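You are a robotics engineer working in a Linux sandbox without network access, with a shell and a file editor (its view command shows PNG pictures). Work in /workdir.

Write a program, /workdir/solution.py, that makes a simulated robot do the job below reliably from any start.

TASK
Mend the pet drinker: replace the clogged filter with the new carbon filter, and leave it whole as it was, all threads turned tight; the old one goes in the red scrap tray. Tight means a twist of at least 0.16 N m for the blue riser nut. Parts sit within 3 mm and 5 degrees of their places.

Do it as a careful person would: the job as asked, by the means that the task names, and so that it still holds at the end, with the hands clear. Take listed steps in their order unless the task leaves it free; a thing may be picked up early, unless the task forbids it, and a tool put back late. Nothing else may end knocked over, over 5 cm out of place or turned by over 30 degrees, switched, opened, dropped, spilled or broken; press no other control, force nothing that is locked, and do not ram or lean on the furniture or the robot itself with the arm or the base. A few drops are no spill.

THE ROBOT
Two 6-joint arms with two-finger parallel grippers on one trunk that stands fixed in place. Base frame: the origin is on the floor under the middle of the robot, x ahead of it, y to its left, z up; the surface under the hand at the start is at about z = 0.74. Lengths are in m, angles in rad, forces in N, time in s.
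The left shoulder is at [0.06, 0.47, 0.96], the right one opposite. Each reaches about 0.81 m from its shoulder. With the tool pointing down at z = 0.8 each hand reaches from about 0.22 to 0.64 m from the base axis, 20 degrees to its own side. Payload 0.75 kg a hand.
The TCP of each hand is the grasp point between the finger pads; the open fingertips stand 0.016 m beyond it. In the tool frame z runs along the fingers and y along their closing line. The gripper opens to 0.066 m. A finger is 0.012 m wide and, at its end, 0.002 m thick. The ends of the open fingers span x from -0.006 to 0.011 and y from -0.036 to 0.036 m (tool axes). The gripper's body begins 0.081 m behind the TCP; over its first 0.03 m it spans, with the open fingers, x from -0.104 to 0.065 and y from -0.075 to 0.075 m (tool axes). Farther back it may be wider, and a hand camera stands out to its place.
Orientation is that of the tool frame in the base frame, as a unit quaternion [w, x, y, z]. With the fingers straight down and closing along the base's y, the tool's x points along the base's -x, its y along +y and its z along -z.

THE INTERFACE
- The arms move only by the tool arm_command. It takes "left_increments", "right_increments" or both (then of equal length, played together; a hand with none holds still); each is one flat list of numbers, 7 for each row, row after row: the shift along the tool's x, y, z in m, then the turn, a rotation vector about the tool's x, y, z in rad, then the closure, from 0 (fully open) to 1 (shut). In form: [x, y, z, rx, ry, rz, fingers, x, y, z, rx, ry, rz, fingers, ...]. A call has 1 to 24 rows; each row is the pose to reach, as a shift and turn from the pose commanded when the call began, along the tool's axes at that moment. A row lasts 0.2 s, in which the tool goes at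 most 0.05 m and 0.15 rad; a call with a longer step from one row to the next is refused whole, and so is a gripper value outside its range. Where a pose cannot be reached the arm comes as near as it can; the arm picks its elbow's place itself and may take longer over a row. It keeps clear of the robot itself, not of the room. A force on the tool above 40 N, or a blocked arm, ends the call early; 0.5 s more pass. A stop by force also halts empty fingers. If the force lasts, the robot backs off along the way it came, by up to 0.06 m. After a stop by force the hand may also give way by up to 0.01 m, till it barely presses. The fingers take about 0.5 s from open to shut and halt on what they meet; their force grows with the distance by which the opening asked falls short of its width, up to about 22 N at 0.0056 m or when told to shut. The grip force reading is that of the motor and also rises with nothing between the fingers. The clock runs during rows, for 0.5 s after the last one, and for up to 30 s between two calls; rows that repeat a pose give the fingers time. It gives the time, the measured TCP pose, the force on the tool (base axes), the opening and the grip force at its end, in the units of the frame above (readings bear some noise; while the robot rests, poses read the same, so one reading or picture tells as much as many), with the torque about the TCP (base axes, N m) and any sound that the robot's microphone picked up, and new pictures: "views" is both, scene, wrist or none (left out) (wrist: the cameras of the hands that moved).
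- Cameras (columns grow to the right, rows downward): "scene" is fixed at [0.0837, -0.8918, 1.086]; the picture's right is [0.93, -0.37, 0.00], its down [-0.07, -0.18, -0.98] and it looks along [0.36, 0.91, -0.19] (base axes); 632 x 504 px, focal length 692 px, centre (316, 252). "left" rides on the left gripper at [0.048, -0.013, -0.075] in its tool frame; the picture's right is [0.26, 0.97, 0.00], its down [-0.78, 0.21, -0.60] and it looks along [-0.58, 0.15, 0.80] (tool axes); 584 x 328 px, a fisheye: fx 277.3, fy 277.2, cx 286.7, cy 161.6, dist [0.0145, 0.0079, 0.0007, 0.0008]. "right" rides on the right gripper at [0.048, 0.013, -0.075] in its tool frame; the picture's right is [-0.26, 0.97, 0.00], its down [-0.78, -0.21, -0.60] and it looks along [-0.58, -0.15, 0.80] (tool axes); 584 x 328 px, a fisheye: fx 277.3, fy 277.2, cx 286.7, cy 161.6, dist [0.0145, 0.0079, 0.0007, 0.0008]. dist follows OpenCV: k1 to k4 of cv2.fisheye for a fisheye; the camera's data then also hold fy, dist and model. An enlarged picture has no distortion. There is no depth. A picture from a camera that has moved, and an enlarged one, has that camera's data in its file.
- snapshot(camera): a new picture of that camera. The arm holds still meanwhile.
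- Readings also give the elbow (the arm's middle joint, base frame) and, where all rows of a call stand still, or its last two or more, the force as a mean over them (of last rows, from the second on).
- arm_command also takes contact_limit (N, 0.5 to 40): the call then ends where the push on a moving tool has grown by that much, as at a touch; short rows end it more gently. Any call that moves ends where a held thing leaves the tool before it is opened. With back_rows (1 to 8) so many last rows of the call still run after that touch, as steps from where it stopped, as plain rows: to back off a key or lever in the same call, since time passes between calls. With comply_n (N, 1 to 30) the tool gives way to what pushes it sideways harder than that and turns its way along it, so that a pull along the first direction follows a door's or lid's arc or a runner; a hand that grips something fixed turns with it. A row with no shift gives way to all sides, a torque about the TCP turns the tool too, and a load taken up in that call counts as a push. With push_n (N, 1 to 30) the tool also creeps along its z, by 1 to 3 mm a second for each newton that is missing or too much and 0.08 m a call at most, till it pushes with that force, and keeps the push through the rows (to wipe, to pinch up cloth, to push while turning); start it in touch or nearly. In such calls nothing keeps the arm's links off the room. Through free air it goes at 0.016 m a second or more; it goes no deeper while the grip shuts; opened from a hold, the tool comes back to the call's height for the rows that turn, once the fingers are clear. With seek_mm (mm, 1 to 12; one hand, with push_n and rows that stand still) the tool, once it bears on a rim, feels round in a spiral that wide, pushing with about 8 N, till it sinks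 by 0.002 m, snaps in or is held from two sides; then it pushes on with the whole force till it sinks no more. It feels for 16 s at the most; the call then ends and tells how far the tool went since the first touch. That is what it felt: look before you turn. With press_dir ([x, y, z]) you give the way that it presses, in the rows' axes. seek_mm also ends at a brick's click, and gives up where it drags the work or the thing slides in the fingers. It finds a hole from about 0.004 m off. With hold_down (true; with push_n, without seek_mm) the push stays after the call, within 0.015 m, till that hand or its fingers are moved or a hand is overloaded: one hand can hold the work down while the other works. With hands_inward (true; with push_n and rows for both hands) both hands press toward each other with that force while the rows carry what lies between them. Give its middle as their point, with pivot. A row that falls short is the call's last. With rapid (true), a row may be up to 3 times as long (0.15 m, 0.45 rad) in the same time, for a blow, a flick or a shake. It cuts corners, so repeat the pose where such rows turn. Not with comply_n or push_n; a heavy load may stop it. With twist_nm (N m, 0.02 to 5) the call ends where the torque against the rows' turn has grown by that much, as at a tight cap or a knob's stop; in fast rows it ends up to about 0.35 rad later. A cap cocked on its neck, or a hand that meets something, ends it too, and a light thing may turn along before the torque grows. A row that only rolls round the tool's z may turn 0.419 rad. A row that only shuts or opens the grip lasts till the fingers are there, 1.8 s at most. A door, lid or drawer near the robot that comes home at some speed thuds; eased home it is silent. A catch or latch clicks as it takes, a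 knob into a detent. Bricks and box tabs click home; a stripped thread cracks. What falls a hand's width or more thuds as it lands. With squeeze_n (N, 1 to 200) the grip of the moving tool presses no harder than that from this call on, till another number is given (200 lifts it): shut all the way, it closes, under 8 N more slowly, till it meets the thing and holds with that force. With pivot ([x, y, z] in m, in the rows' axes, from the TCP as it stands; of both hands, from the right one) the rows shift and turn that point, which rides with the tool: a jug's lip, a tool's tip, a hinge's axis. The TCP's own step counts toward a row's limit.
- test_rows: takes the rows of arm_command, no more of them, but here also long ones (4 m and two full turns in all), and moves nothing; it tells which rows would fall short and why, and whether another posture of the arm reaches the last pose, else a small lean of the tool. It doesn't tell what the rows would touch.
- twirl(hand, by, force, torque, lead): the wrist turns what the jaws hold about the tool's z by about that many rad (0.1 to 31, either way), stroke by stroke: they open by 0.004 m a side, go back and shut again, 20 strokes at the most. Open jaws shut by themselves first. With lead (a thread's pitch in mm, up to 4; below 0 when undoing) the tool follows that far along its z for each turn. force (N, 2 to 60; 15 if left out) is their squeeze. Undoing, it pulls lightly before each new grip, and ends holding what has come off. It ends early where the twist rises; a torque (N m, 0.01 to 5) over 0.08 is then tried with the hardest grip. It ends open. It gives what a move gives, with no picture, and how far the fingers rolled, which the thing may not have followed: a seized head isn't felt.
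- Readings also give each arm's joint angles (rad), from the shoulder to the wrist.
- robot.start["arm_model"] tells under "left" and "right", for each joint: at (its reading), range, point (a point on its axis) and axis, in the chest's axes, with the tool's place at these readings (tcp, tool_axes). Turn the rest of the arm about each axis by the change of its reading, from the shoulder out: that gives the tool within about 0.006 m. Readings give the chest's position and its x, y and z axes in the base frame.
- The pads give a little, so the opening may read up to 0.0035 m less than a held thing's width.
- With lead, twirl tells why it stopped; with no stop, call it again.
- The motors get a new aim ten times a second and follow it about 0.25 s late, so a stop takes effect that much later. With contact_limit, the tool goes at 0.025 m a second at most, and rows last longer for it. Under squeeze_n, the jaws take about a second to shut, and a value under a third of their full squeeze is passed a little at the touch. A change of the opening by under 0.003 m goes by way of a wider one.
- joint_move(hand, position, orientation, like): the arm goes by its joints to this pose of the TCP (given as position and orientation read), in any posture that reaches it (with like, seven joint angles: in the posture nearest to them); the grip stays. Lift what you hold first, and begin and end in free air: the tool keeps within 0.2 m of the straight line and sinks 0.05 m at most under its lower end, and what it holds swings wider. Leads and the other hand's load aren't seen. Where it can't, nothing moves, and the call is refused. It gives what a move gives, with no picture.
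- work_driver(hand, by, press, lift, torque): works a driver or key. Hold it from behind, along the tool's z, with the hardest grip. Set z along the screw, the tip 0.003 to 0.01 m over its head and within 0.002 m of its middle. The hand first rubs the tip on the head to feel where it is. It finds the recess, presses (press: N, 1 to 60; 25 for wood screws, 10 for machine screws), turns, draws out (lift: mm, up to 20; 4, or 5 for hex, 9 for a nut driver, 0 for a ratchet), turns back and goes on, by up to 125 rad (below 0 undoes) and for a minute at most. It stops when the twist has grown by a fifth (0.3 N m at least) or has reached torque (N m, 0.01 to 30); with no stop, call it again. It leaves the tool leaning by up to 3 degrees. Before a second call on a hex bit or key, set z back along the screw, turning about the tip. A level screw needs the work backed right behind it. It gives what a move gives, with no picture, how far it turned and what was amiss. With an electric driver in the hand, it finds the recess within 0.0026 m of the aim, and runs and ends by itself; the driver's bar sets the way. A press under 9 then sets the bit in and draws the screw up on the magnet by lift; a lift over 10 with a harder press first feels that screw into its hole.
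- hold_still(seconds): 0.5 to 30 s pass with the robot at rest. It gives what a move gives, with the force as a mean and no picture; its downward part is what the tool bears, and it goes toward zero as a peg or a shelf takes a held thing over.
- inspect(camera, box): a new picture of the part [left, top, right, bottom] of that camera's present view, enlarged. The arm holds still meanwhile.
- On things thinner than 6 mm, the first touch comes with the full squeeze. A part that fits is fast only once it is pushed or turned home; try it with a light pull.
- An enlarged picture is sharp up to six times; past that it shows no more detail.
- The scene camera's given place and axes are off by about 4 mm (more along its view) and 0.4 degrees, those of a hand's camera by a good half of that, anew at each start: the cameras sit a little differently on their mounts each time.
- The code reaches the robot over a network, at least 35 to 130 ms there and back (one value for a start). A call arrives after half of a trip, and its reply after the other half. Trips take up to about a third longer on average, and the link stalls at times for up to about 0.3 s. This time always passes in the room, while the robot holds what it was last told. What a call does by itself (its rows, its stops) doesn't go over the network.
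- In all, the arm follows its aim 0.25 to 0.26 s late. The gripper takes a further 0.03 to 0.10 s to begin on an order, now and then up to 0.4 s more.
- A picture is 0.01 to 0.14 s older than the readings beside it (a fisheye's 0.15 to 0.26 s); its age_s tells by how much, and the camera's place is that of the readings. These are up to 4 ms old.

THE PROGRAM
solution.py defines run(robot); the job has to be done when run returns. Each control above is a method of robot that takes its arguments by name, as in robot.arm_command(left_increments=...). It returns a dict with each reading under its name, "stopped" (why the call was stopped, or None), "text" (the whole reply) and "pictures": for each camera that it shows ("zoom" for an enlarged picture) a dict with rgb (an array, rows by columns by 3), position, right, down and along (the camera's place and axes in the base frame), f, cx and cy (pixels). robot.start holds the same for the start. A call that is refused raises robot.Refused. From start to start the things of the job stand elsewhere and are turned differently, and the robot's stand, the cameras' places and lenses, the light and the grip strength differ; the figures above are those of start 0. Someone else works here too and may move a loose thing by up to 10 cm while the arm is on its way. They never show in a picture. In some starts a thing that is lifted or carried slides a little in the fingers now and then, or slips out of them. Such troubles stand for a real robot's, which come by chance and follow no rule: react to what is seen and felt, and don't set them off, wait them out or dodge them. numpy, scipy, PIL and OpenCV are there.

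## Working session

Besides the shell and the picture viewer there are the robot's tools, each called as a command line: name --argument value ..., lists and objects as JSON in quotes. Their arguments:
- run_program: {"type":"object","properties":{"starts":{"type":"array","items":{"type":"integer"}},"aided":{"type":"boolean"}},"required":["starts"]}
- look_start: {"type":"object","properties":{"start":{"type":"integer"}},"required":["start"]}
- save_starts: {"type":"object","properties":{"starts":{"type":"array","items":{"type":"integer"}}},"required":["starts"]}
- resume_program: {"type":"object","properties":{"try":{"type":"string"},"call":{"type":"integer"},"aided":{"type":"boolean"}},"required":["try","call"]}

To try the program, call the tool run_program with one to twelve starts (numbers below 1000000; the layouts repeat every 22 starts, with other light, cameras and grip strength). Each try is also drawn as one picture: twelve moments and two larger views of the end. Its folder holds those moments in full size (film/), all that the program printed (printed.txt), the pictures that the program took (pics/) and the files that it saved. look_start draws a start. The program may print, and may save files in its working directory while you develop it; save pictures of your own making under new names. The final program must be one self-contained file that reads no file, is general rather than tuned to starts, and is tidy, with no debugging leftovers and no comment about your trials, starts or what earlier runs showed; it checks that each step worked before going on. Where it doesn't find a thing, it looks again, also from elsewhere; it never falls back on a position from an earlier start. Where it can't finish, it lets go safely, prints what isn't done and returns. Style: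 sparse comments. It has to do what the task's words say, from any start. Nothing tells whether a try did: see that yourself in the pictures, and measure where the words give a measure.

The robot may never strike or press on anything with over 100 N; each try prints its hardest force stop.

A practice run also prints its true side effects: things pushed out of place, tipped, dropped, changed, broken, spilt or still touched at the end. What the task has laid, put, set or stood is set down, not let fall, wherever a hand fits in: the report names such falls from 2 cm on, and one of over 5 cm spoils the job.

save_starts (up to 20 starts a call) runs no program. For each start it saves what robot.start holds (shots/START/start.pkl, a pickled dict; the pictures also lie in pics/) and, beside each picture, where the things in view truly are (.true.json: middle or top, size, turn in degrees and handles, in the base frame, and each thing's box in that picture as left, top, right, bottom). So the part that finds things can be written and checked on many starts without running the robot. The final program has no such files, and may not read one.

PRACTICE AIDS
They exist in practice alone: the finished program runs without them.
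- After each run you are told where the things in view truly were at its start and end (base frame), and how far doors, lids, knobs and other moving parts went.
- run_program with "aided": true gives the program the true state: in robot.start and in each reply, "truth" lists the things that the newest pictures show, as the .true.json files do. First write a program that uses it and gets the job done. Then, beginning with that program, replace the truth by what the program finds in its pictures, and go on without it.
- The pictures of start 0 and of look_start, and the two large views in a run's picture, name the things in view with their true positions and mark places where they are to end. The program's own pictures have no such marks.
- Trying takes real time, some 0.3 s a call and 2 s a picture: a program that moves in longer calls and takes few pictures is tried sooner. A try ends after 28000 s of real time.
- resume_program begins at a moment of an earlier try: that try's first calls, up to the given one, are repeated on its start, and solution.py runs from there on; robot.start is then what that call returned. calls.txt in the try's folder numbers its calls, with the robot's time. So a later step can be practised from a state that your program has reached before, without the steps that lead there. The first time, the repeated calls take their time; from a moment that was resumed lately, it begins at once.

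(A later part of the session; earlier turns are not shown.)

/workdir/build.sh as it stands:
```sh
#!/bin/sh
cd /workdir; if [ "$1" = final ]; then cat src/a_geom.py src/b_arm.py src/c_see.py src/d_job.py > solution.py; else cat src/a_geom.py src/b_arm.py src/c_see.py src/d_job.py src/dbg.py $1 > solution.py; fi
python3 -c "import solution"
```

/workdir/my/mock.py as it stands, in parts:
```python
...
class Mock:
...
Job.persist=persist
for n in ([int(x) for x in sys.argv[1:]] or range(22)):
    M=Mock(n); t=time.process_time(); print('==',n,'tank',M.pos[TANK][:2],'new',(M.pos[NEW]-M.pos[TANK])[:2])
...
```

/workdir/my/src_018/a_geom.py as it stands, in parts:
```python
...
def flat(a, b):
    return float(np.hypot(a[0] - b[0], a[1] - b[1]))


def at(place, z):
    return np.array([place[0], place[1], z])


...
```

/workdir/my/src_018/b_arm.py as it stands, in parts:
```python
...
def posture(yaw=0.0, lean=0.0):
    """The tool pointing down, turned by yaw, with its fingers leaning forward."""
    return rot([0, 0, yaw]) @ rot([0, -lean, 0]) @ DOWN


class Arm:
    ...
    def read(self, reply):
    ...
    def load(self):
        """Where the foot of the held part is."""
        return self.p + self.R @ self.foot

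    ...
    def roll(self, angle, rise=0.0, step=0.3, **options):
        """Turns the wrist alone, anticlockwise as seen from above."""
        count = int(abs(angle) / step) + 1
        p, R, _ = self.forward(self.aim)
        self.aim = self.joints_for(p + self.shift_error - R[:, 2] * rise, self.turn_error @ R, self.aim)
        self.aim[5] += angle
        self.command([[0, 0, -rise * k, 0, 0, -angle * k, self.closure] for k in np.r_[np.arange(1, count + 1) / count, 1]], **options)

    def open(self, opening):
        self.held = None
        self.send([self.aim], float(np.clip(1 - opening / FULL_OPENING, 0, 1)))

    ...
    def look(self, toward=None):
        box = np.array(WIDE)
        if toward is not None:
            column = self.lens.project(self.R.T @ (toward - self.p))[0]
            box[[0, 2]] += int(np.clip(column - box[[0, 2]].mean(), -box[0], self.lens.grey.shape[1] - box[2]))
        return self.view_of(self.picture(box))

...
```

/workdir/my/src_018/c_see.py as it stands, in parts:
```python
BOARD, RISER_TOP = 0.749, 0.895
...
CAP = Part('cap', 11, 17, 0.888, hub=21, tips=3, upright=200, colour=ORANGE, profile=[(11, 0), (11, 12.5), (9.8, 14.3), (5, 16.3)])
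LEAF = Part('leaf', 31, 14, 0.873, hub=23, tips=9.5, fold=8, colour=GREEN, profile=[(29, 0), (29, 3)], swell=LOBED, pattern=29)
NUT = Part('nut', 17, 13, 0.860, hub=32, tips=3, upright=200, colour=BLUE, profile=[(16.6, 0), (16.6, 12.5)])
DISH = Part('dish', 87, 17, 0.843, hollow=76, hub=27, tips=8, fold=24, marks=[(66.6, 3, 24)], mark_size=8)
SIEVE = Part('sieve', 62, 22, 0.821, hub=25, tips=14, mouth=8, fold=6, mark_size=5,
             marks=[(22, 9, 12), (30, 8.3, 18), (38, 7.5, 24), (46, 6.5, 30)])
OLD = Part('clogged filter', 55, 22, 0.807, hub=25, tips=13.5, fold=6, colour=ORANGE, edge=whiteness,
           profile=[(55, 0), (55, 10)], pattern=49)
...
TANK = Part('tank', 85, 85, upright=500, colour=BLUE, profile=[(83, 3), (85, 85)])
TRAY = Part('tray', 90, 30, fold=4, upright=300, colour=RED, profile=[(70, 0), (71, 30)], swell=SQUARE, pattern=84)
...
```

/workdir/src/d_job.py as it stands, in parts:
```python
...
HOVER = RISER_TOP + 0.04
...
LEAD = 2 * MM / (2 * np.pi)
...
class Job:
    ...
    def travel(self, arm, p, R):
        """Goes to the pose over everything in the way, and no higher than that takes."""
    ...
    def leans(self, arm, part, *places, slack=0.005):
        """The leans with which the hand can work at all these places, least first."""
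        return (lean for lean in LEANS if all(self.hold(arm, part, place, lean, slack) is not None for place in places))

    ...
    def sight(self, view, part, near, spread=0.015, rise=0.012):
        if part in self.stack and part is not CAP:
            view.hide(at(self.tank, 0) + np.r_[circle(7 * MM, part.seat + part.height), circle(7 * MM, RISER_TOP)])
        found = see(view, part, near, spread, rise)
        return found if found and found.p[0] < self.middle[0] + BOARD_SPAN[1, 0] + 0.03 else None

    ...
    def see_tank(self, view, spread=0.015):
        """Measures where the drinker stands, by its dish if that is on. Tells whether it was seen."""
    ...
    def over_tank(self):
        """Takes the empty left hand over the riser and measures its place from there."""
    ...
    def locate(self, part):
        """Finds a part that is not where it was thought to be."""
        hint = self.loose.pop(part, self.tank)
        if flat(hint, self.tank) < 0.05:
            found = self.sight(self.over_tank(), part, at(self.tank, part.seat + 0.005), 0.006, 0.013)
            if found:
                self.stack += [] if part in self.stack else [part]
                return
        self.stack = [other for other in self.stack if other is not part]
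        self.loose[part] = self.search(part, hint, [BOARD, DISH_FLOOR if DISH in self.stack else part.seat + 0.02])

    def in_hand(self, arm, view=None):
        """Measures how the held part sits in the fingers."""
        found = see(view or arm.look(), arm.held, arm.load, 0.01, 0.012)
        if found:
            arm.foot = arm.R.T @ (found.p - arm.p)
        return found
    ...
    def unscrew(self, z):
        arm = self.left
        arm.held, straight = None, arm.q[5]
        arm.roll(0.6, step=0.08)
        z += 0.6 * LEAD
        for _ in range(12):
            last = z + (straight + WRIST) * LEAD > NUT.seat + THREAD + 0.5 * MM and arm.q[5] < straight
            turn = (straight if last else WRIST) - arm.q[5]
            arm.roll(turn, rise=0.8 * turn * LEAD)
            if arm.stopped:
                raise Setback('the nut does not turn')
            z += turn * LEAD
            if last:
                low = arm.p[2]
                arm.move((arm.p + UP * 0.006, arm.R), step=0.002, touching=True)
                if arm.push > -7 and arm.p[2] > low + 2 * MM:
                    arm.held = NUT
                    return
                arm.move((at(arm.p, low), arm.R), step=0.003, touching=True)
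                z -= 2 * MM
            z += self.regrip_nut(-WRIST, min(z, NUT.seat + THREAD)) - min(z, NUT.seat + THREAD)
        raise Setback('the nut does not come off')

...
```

View /workdir/my/a.png

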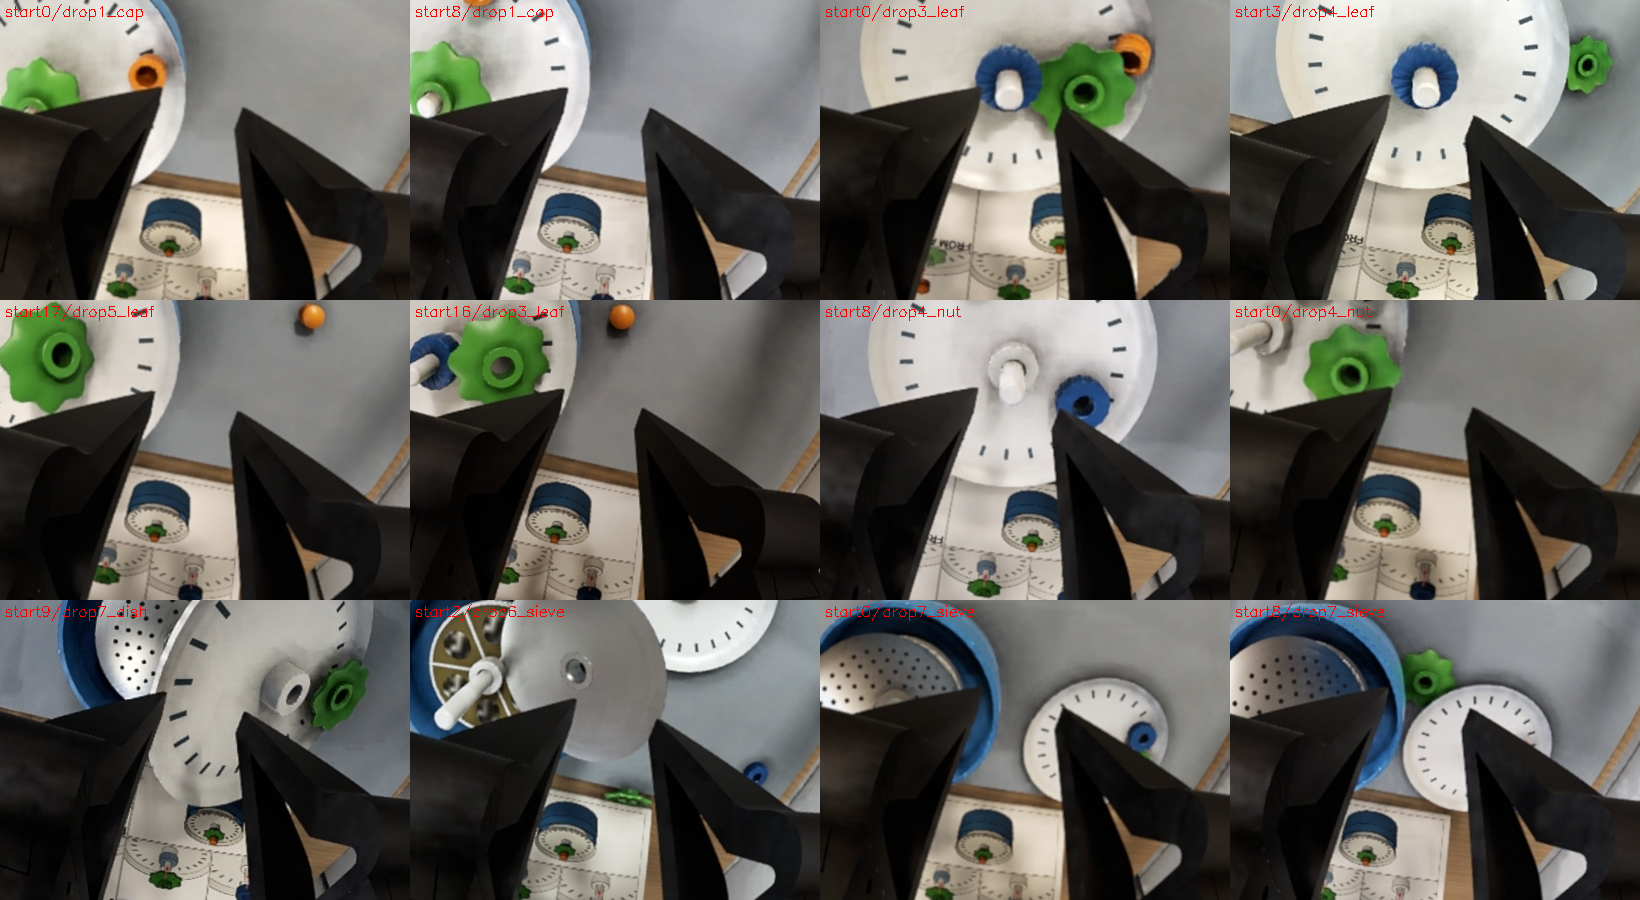

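```bash
cd /workdir && python3 - <<'E'
import cv2,numpy as np,glob
def crop(f,x,y,r,k): 
    im=cv2.imread(f); im=cv2.copyMakeBorder(im,r,r,r,r,0)[y:y+2*r,x:x+2*r]; return cv2.resize(im,(400,400),interpolation=cv2.INTER_CUBIC)
def find(f,r):
    im=cv2.imread(f).astype(float); g=(im[...,1]-.5*im[...,0]-.5*im[...,2])/(im.sum(-1)+40)
    g=cv2.blur(g,(r//2,r//2)); 
    if 'scene' in f: g[:,430:]=0; g[:200]=0
    else: g[200:]=0
    y,x=np.unravel_index(g.argmax(),g.shape); return crop(f,x,y,r,0)
R=[]
for cam,r in(('left',55),('scene',30)):
    R.append(np.hstack([find('runs/%s_%s.jpg'%(l,cam),r) for l in ['020_start0/drop3_leaf','020_start3/drop4_leaf','020_start3/drop3_leaf','020_start0/drop2_leaf']]))
cv2.imwrite('my/a.png',np.vstack(R))
E
grep -h -i leaf shots/0/pics/000_scene.true.json | head -3; python3 -c "
import json
for t in json.load(open('/workdir/shots/0/pics/000_left.true.json'))['things']: print(t)"
```

```text
{"time_s": 0.0, "things": [{"name": "carbon filter", "centre": [0.281, -0.16, 0.76], "size": [0.11, 0.11, 0.022], "yaw": 135.0, "tilt": 0, "foot_top_z": [0.749, 0.771], "box": [194, 388, 290, 437]}, {"name": "steel hair sieve", "centre": [0.43, 0.052, 0.832], "size": [0.124, 0.124, 0.022], "yaw": -90.0, "tilt": 0, "foot_top_z": [0.821, 0.843], "box": [258, 292, 341, 303]}, {"name": "white drinking dish", "centre": [0.43, 0.052, 0.851], "size": [0.174, 0.174, 0.017], "yaw": -90.0, "tilt": 0, "foot_top_z": [0.843, 0.86], "box": [240, 262, 359, 296]}, {"name": "green leaf spout", "centre": [0.43, 0.052, 0.88], "size": [0.058, 0.058, 0.014], "yaw": -90.0, "tilt": 0, "foot_top_z": [0.873, 0.887], "box": [279, 254, 320, 268]}, {"name": "blue riser nut", "centre": [0.43, 0.052, 0.866], "size": [0.034, 0.034, 0.013], "yaw": -90.0, "tilt": 0, "foot_top_z": [0.86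, 0.873], "box": [288, 267, 311, 275]}, {"name": "orange spout cap", "centre": [0.43, 0.052, 0.896], "size": [0.022, 0.022, 0.017], "yaw": -90.0, "tilt": 0, "foot_top_z": [0.888, 0.905], "box": [292, 242, 307, 255]}, {"name": "drinker scrap", "top": [0.475, -0.258, 0.753], "size": [0.139, 0.139], "yaw": -90.0}, {"name": "pet drinker tank", "centre": [0.43, 0.052, 0.822], "size": [0.17, 0.17, 0.146], "yaw": -90.0, "tilt": 0, "foot_top_z": [0.749, 0.895], "box": [242, 285, 357, 359]}, {"name": "grey drinker board", "centre": [0.4, 0.052, 0.744], "size": [0.8, 0.33, 0.009], "yaw": -90.0, "tilt": 0, "foot_top_z": [0.74, 0.749], "box": [134, 283, 548, 504]}, {"name": "red scrap tray", "centre": [0.475, -0.258, 0.764], "size": [0.145, 0.145, 0.03], "yaw": -90.0, "tilt": 0, "foot_top_z": [0.749, 0.779], "box": [352, 369, 524, 459]}]}
{'name': 'carbon filter', 'centre': [0.281, -0.16, 0.76], 'size': [0.11, 0.11, 0.022], 'yaw': 135.0, 'tilt': 0, 'foot_top_z': [0.749, 0.771], 'box': [68, -55, 161, 43]}
{'name': 'steel hair sieve', 'centre': [0.43, 0.052, 0.832], 'size': [0.124, 0.124, 0.022], 'yaw': -90.0, 'tilt': 0, 'foot_top_z': [0.821, 0.843]}
{'name': 'white drinking dish', 'centre': [0.43, 0.052, 0.851], 'size': [0.174, 0.174, 0.017], 'yaw': -90.0, 'tilt': 0, 'foot_top_z': [0.843, 0.86], 'box': [174, 72, 303, 191]}
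{'name': 'green leaf spout', 'centre': [0.43, 0.052, 0.88], 'size': [0.058, 0.058, 0.014], 'yaw': -90.0, 'tilt': 0, 'foot_top_z': [0.873, 0.887], 'box': [205, 124, 258, 165]}
{'name': 'blue riser nut', 'centre': [0.43, 0.052, 0.866], 'size': [0.034, 0.034, 0.013], 'yaw': -90.0, 'tilt': 0, 'foot_top_z': [0.86, 0.873]}
{'name': 'orange spout cap', 'centre': [0.43, 0.052, 0.896], 'size': [0.022, 0.022, 0.017], 'yaw': -90.0, 'tilt': 0, 'foot_top_z': [0.888, 0.905], 'box': [219, 147, 239, 169]}
{'name': 'drinker scrap', 'top': [0.475, -0.258, 0.753], 'size': [0.139, 0.139], 'yaw': -90.0}
{'name': 'pet drinker tank', 'centre': [0.43, 0.052, 0.822], 'size': [0.17, 0.17, 0.146], 'yaw': -90.0, 'tilt': 0, 'foot_top_z': [0.749, 0.895], 'box': [192, 53, 298, 114]}
{'name': 'grey drinker board', 'centre': [0.4, 0.052, 0.744], 'size': [0.8, 0.33, 0.009], 'yaw': -90.0, 'tilt': 0, 'foot_top_z': [0.74, 0.749], 'box': [-8, -61, 499, 187]}
{'name': 'red scrap tray', 'centre': [0.475, -0.258, 0.764], 'size': [0.145, 0.145, 0.03], 'yaw': -90.0, 'tilt': 0, 'foot_top_z': [0.749, 0.779], 'box': [28, 54, 109, 105]}
```

View /workdir/my/a.png

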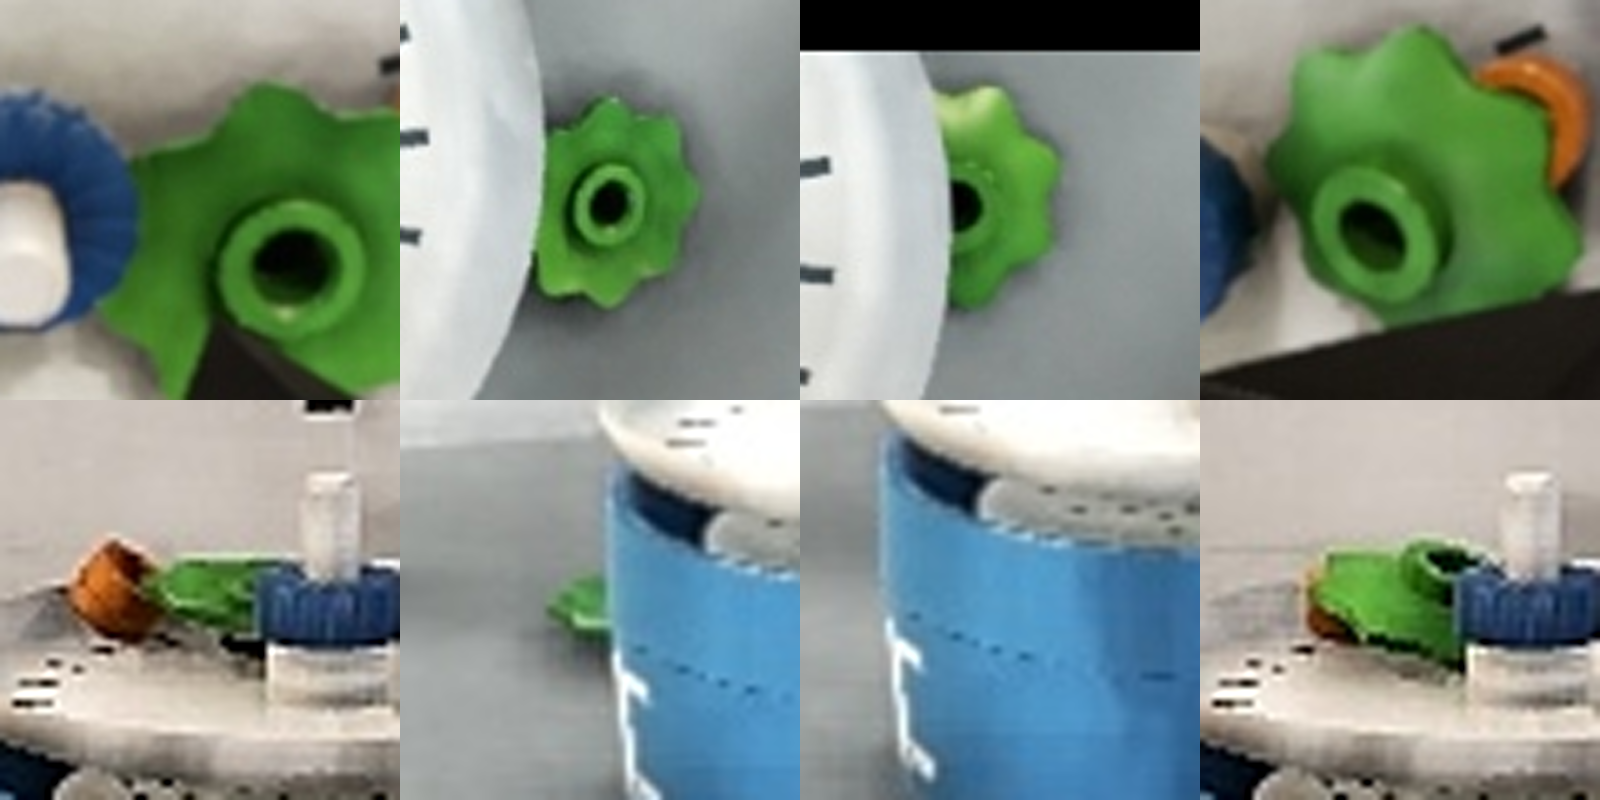

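```bash
cd /workdir && grep -n -A62 'DROPPED 3 nut' runs/020_start8/trace.txt | cut -c1-200
```

```text
208:124  207 DROPPED 3 nut at d 30 z 910 -> ('d 0 z 878 tilt 0', [0.475, 0.151, 0.878])
209-124  207   locate nut
210-124  207   search nut [0.483, 0.211, 0.908] 
211-125  209       . l 7 [442.5 209.3 950.8] j7 0.57 op 65.9 F [4.3, -3.1, 0.5] Tz -0.03
212-126  209     see nut [483.2 211.2 749. ] None ([0.475, 0.151, 0.878], 23.0, 0) 0.7s
213-126  209     see nut [475.6 154.3 846. ] (array([ 9.8, -3.5, 13.6]), array([-0.,  0.]), 'yaw 22.9 sup 0.86') ([0.475, 0.151, 0.878], 23.0, 0) 0.2s
214-126  209   pass_on nut left
215-126  209   over left nut 0.541
216-127  214       . l 13 [484.7 155.1 912.4] j7 -0.05 op 65.9 F [-0.3, -0.7, 1.5] Tz 0.01
217-128  214     see nut [485.4 150.8 846. ] None ([0.475, 0.151, 0.878], 23.0, 0) 0.5s
218-128  214     see nut [485.4 150.8 846. ] None ([0.475, 0.151, 0.878], 23.0, 0) 0.5s
219-128  214   locate nut
220-128  214   over_tank
221-129  218       . l 13 [475.3 155.1 934.7] j7 0.64 op 65.9 F [-5.6, 3.3, -0.9] Tz -0.02
222-130  218     see dish [475.6 154.3 843. ] (array([-0. ,  0. ,  0.2]), array([-0.1, -0. ]), 'yaw 5.0 sup 0.90') ([0.475, 0.152, 0.852], -86.0, 0) 0.1s
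223-130  218     see nut [475.6 154.3 865. ] (array([ 1. , -0.5,  5.7]), array([-0.,  0.]), 'yaw -6.6 sup 0.94') ([0.475, 0.151, 0.878], 23.0, 0) 0.1s
224-130  218   TROUBLE in over the nut is on the riser
225-130  218   TROUBLE in pass_on the nut is on the riser
226-130  218 free_hand
227-131  219       . l 1 [475.5 155.1 934.8] j7 0.64 op 65.9 F [-3.9, 3.5, -0.7] Tz 0.04
228-132  220       . l 2 [475.6 155.1 934.9] j7 0.64 op 65.9 F [-3.1, 2.0, 0.1] Tz -0.03
229-132  220 remove nut
230-132  220   over_tank
231-133  220     see dish [475.6 154.3 843. ] (array([-0.1,  0.1,  0.2]), array([-0., -0.]), 'yaw 5.1 sup 0.90') ([0.475, 0.152, 0.852], -86.0, 0) 0.2s
232-133  220     see nut [475.6 154.4 865. ] (array([ 1. , -0.5,  5.8]), array([-0.,  0.]), 'yaw -4.7 sup 0.96') ([0.475, 0.151, 0.878], 23.0, 0) 0.2s
233-133  220   grip left nut [0.476, 0.154, 0.871] 
234-134  222       . l 5 [478.4 152.8 901.6] j7 0.63 op 52.1 F [-0.1, -1.0, 0.8] Tz 0.01
235-135  224       . l 4 [474.6 154.3 892.2] j7 0.62 op 52.1 F [0.6, -1.3, 0.7] Tz 0.01
236-136  225       . l 1 [474.2 153.6 892. ] j7 0.62 op 32.4 F [1.7, -1.0, 6.6] Tz 0.03
237-136  225   unscrew 0.871
238-137  227       . l 9 [470.1 150.  891.4] j7 1.20 op 31.3 F [-2.0, -1.1, 1.9] Tz -0.34
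239-138  229    !! stopped in row 7 (left hand): the held thing left the tool; the commanded pose is now the measured one 
240-138  229       . l 7 [475.2 156.1 891.2] j7 2.83 op 0.1 F [-0.7, 0.9, 0.7] Tz 0.03
241-138  229   TROUBLE in unscrew the nut does not turn
242-138  229 TROUBLE in remove the nut does not turn
243-138  229 free_hand
244-139  230       . l 1 [471.9 151.9 891.4] j7 2.83 op 29.9 F [-1.1, 0.3, -1.6] Tz -0.01
245-140  232       . l 5 [474.3 156.4 932.8] j7 2.83 op 30.3 F [-0.4, 0.5, -2.1] Tz -0.04
246-141  235       . l 11 [476.  155.3 937.4] j7 0.01 op 30.3 F [1.8, -2.7, -1.1] Tz 0.03
247-141  235 remove nut
248-141  235   over_tank
249-142  238       . l 11 [478.5 154.9 938. ] j7 0.63 op 65.8 F [1.5, -1.0, 1.0] Tz -0.04
250-143  238     see dish [475.6 154.4 843. ] (array([-0.8, 28.3,  0.4]), array([-0.1,  0.1]), 'yaw 10.4 sup 0.91') ([0.475, 0.18, 0.851], -51.0, 0) 0.2s
251-144  240       . l 7 [475.2 184.9 934.9] j7 0.58 op 65.8 F [4.8, -4.0, 0.0] Tz 0.07
252-145  240     see dish [474.8 182.7 843. ] (array([ 0.8, -0.3,  0.1]), array([-0.,  0.]), 'yaw 10.5 sup 0.95') ([0.475, 0.18, 0.851], -51.0, 0) 0.2s
253-145  240     see nut [475.6 182.4 865. ] (array([ 1.6, -0.4,  5.5]), array([-0., -0.]), 'yaw -8.9 sup 0.96') ([0.476, 0.18, 0.878], 32.0, 0) 0.2s
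254-145  240   grip left nut [0.476, 0.182, 0.871] 
255-146  242       . l 5 [474.  180.3 902.1] j7 0.59 op 52.2 F [0.6, -0.5, 1.3] Tz 0.04
256-147  244       . l 4 [475.3 182.4 892.5] j7 0.58 op 52.2 F [0.4, -0.6, 0.8] Tz 0.03
257-148  245       . l 2 [475.1 182.8 891.6] j7 0.58 op 52.2 F [-0.1, -0.4, 1.3] Tz -0.06
258-149  246       . l 1 [475.3 181.8 890.8] j7 0.58 op 32.8 F [2.1, -0.7, 6.9] Tz -0.04
259-149  246   unscrew 0.871
260-150  248       . l 9 [475.3 180.9 891.2] j7 1.18 op 32.8 F [-0.9, -0.2, 5.0] Tz -0.04
261-151  250       . l 7 [475.7 181.  891.4] j7 2.85 op 32.8 F [0.9, -2.8, 5.4] Tz -0.05
262-151  250   regrip_nut -2.85 0.871
263-152  252       . l 1 [475.7 180.9 891.4] j7 2.85 op 51.9 F [-0.1, 1.0, 0.5] Tz -0.02
264-153  256       . l 20 [475.1 183.6 887.2] j7 -2.84 op 51.9 F [0.6, -1.2, 0.8] Tz 0.02
265-154  256     see dish [475.6 182.4 843. ] (array([-0.1, -0.2, -0.1]), array([-1.,  0.]), 'yaw 10.6 sup 0.93') ([0.475, 0.18, 0.852], -51.0, 0) 0.2s
266-154  256     see nut [475.5 182.2 871.2] (array([-1.2, -0.8,  0. ]), array([0., 0.]), 'yaw -11.5 sup 0.76') ([0.475, 0.18, 0.878], 162.0, 0) 0.3s
267-155  258       . l 2 [475.6 182.3 891.2] j7 -2.83 op 51.9 F [0.6, 1.1, -2.6] Tz -0.06
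268-156  260       . l 1 [475.8 181.5 892. ] j7 -2.82 op 32.7 F [0.6, -0.7, -0.3] Tz 0.01
269-157  264       . l 20 [476.2 181.1 893.5] j7 2.84 op 32.7 F [-0.1, -0.1, -1.1] Tz -0.02
270-157  264   regrip_nut -2.85 0.872
```

```bash
cd /workdir && python3 - <<'E'
def sub(path, old, new):
    s=open(path).read(); assert s.count(old)==1,(path,old,s.count(old)); open(path,'w').write(s.replace(old,new))
D='src/d_job.py'
sub(D,'''        if flat(hint, self.tank) < 0.05:
            found = self.sight(self.over_tank(), part, at(self.tank, part.seat + 0.005), 0.006, 0.013)
            if found:
                self.stack += [] if part in self.stack else [part]
                return
        self.stack = [other for other in self.stack if other is not part]
''','''        self.stack = [other for other in self.stack if other is not part]
        if flat(hint, self.tank) < 0.2:
            self.travel(self.left, at(self.tank, HOVER), posture())
            view = self.left.look()
            self.see_tank(view, 0.04)
            if self.sight(view, part, at(self.tank, part.seat + 0.005), 0.006, 0.013):
                return self.stack.append(part)
''')
sub(D,'''        arm.roll(0.6, step=0.08)
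''','''        if z > NUT.seat:  # A nut that has fallen on its thread binds unless it is first turned in a little.
            arm.roll(-0.8, step=0.2, twist_nm=0.15)
        arm.roll(straight + 0.6 - arm.q[5], step=0.08)
''')
sub(D,"arm.roll(turn, rise=0.8 * turn * LEAD)","arm.roll(turn, rise=0.8 * turn * LEAD, twist_nm=0.25)")
E
cat > my/reachmap.py <<'E'
import sys
src=open('/workdir/my/mock.py').read(); exec(src[:src.index('for n in ([int')])
for n in [int(x) for x in sys.argv[1:]]:
    M=Mock(n); J=Job(M); J.tank=J.middle=M.pos[TANK][:2]; J.loose={TRAY:M.pos[TRAY]}; print('tank',J.tank)
    for part in CAP,NUT,LEAF,SIEVE:
        J.stack=[OLD,SIEVE,DISH] if part is not SIEVE else [OLD]
        print(part.name)
        for gap in (0,.01,.025,.05):
            row=''
            for a in np.radians(np.arange(0,360,15)):
                p=at(J.tank+(.084+part.radius+gap)*np.array([np.cos(a),np.sin(a)]),BOARD); J.loose[part]=p
                l=next(J.leans(J.left,part,p,slack=.003),None); r=next(J.leans(J.right,part,p,slack=.003),None) if l is None else None
                row+=' L%2d'%round(np.degrees(l)) if l is not None else ' R%2d'%round(np.degrees(r)) if r is not None else '   .'
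            print('  %2.0f'%(gap*1e3),row)
        del J.loose[part]
E
python3 my/reachmap.py 0 5 9
```

```text
tank [0.43  0.052]
cap
   0    .   .   .   .   .   .   .   .   .   .   .   .   .   .   .   .   .   .   .   .   .   .   .   .
  10    .   .   .   . L24 L24 L24 L24 L24 L24 L24 L24 L24 L24 L24 L24 R24 R24 R24 R24 R24   .   .   .
  25    .   .   . L24 L17 L17 L17 L17 L17 L17 L17 L17 L17 L17 L17 L17 R17 R17 R17 R17 R17   .   .   .
  50    .   .   . L17 L17 L17 L17 L17 L17 L17 L17 L17 L17 L17 L17 L17 L31 R17 R17 R17 R17 R31   .   .
nut
   0    .   .   .   .   . L24 L24 L24 L24 L24 L24 L24 L24 L24 L24 R24 R24 R24 R24 R24 R24   .   .   .
  10    .   .   .   . L24 L17 L24 L24 L17 L17 L17 L17 L24 L24 L17 L24 R24 R17 R17 R24 R24   .   .   .
  25    .   .   . L24 L17 L17 L17 L17 L17 L17 L17 L17 L17 L17 L17 L17 R17 R17 R17 R17 R17   .   .   .
  50    .   .   . L31 L17 L17 L17 L17 L17 L17 L17 L17 L17 L17 L17 L17 L31 R17 R17 R17 R17 R24   .   .
leaf
   0    .   .   . L24 L17 L17 L17 L17 L17 L17 L17 L17 L17 L17 L17 L17 R17 R17 R17 R17 R17   .   .   .
  10    .   .   . L17 L10 L10 L10 L10 L10 L10 L10 L10 L10 L10 L10 L17 R10 R10 R10 R10 R10 R31   .   .
  25    .   .   . L17 L10 L10 L10 L10 L10 L10 L10 L10 L10 L10 L10 L10 L24 R10 R10 R10 R10 R17   .   .
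  50    .   .   .   . L10 L 0 L 0 L 0 L 0 L10 L10 L10 L10 L10 L10 L10 L31 R 0 R 0 R 0 R10   .   .   .
sieve
   0    .   .   . L 0 L 0 L 0 L 0 L 0 L 0 L 0 L 0 L 0 L 0 L 0 L 0 L 0 L24 R 0 R 0 R 0 R10 R17   .   .
  10    .   .   . L 0 L 0 L 0 L 0 L 0 L 0 L 0 L 0 L 0 L 0 L 0 L 0 L 0 L31 R 0 R 0 R 0 R10 R31   .   .
  25    .   .   .   . L 0 L 0 L 0 L 0 L 0 L 0 L 0 L 0 L 0 L 0 L 0 L10 L17 L31 R 0 R 0 R 0   .   .   .
  50    .   .   .   . L 0 L 0 L 0 L 0 L 0 L 0 L 0 L 0 L 0 L 0 L 0 L10 L17 L31 R 0 R 0 R 0   .   .   .
tank [0.48  0.152]
cap
   0    .   .   .   .   .   .   .   .   .   .   .   .   .   .   .   .   .   .   .   .   .   .   .   .
  10    .   .   . L24 L24 L24 L24 L24 L24 L24 L24 L24 L24 L24 L24 L24 L24 R24 R24   .   .   .   .   .
  25    .   .   . L17 L17 L17 L17 L17 L17 L17 L17 L17 L17 L17 L17 L17 L17 L24 R24 R31   .   .   .   .
  50    .   .   . L24 L17 L17 L17 L17 L17 L17 L17 L17 L17 L17 L17 L17 L17 R17 R17 R24   .   .   .   .
nut
   0    .   .   .   . L24 L24 L24 L24 L24 L24 L24 L24 L24 L24 R24 L24 L24 R24   .   .   .   .   .   .
  10    .   .   . L24 L17 L24 L17 L24 L24 L24 L24 L24 L17 L17 L24 L17 L24 R17 R24   .   .   .   .   .
  25    .   .   . L31 L17 L17 L17 L17 L17 L17 L17 L17 L17 L17 L17 L17 L17 L24 R24 R31   .   .   .   .
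  50    .   .   . L24 L17 L17 L17 L17 L17 L17 L17 L17 L17 L17 L17 L17 L17 L31 R17 R24   .   .   .   .
leaf
   0    .   .   . L17 L17 L17 L17 L17 L17 L17 L17 L17 L17 L17 L17 L17 L17 L24 R24 R31   .   .   .   .
  10    .   .   . L24 L10 L10 L10 L10 L10 L10 L10 L10 L10 L10 L10 L10 L10 L17 R17 R31   .   .   .   .
  25    .   .   . L17 L10 L10 L10 L10 L10 L10 L10 L10 L10 L10 L10 L10 L10 L24 R17 R24   .   .   .   .
  50    .   .   .   . L10 L 0 L 0 L 0 L 0 L10 L10 L10 L10 L10 L10 L10 L 0 L17 R10 R24 R31   .   .   .
sieve
   0    .   .   . L 0 L 0 L 0 L 0 L 0 L 0 L 0 L 0 L 0 L 0 L 0 L 0 L 0 L 0 L10 L31 R24   .   .   .   .
  10    .   .   . L 0 L 0 L 0 L 0 L 0 L 0 L 0 L 0 L 0 L 0 L 0 L 0 L 0 L 0 L10 R10 R24 R31   .   .   .
  25    .   .   .   . L 0 L 0 L 0 L 0 L 0 L 0 L 0 L 0 L 0 L 0 L 0 L 0 L 0 L10 L17 R17 R31   .   .   .
  50    .   .   .   . L 0 L 0 L 0 L 0 L 0 L 0 L 0 L 0 L 0 L 0 L 0 L 0 L 0 L10 L31 R24 R31   .   .   .
tank [0.53  0.202]
cap
   0    .   .   .   .   .   .   .   .   .   .   .   .   .   .   .   .   .   .   .   .   .   .   .   .
  10    .   .   .   . L24 L24 L24 L24 L24 L24 L24 L24 L24 L24 L24 L24 L24   .   .   .   .   .   .   .
  25    .   .   . L24 L17 L17 L17 L17 L17 L17 L17 L17 L17 L17 L17 L17 L17 L24   .   .   .   .   .   .
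  50    .   .   . L31 L17 L17 L17 L17 L17 L17 L17 L17 L17 L17 L17 L17 L17 L31   .   .   .   .   .   .
nut
   0    .   .   .   . L24 L24 L24 L24 L24 L24 L24 L24 L24   . L24 L24 L24   .   .   .   .   .   .   .
  10    .   .   . L24 L24 L17 L24 L24 L17 L17 L17 L17 L17 L24 L17 L17 L24 L24   .   .   .   .   .   .
  25    .   .   . L17 L17 L17 L17 L17 L17 L17 L17 L17 L17 L17 L17 L17 L17 L17   .   .   .   .   .   .
  50    .   .   . L24 L17 L17 L17 L17 L17 L17 L17 L17 L17 L17 L17 L17 L17 L24   .   .   .   .   .   .
leaf
   0    .   .   . L17 L17 L17 L17 L17 L17 L17 L17 L17 L17 L17 L17 L17 L17 L17   .   .   .   .   .   .
  10    .   .   . L17 L17 L10 L10 L10 L10 L10 L10 L10 L10 L10 L10 L10 L10 L17   .   .   .   .   .   .
  25    .   .   . L17 L10 L10 L10 L10 L10 L10 L10 L10 L10 L10 L10 L10 L10 L17 L31   .   .   .   .   .
  50    .   .   .   . L10 L 0 L 0 L 0 L 0 L10 L10 L10 L10 L10 L10 L10 L 0 L17 R31   .   .   .   .   .
sieve
   0    .   .   . L10 L 0 L 0 L 0 L 0 L 0 L 0 L 0 L 0 L 0 L 0 L 0 L 0 L 0 L10 L31   .   .   .   .   .
  10    .   .   . L31 L 0 L 0 L 0 L 0 L 0 L 0 L 0 L 0 L 0 L 0 L 0 L 0 L 0 L10 R31   .   .   .   .   .
  25    .   .   .   . L 0 L 0 L 0 L 0 L 0 L 0 L 0 L 0 L 0 L 0 L 0 L 0 L 0 L10 L17   .   .   .   .   .
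  50    .   .   .   . L 0 L 0 L 0 L 0 L 0 L 0 L 0 L 0 L 0 L 0 L 0 L 0 L 0 L10 L24   .   .   .   .   .
```

```bash
cd /workdir && ./build.sh && python3 my/mock.py 3 9 | cut -c1-260
```

```text
== 3 tank [0.48  0.202] new [-0.169 -0.157]
The drinker is mended.
   cap[-108, 332] 54 leaf[-41, 344] 78 nut[40, 345] 189 dish[42, 212] 214 siev[-127, 197] 239 clog[-42, -162] 264 clog[45, -310] 304 new [0, 0] 347 siev[0, 0] 381 dish[0, 0] 415 nut[0, 0] 576 leaf[0, 0] 610 cap[0, 0] 644 clog[45, -310] 652
   calls 341 pics 71 t 657 cpu 16 []
== 9 tank [0.53  0.202] new [-0.145 -0.242]
The drinker is mended.
   cap[-108, 332] 52 leaf[-41, 344] 76 nut[40, 345] 188 dish[42, 212] 212 siev[-128, 197] 237 clog[-142, -82] 262 clog[45, -310] 303 new [0, 0] 367 siev[0, 0] 401 dish[0, 0] 434 nut[0, 0] 594 leaf[0, 0] 628 cap[0, 0] 662 clog[45, -310] 671
   calls 356 pics 75 t 676 cpu 17 ['miss tray in scrap clogged filter']
```

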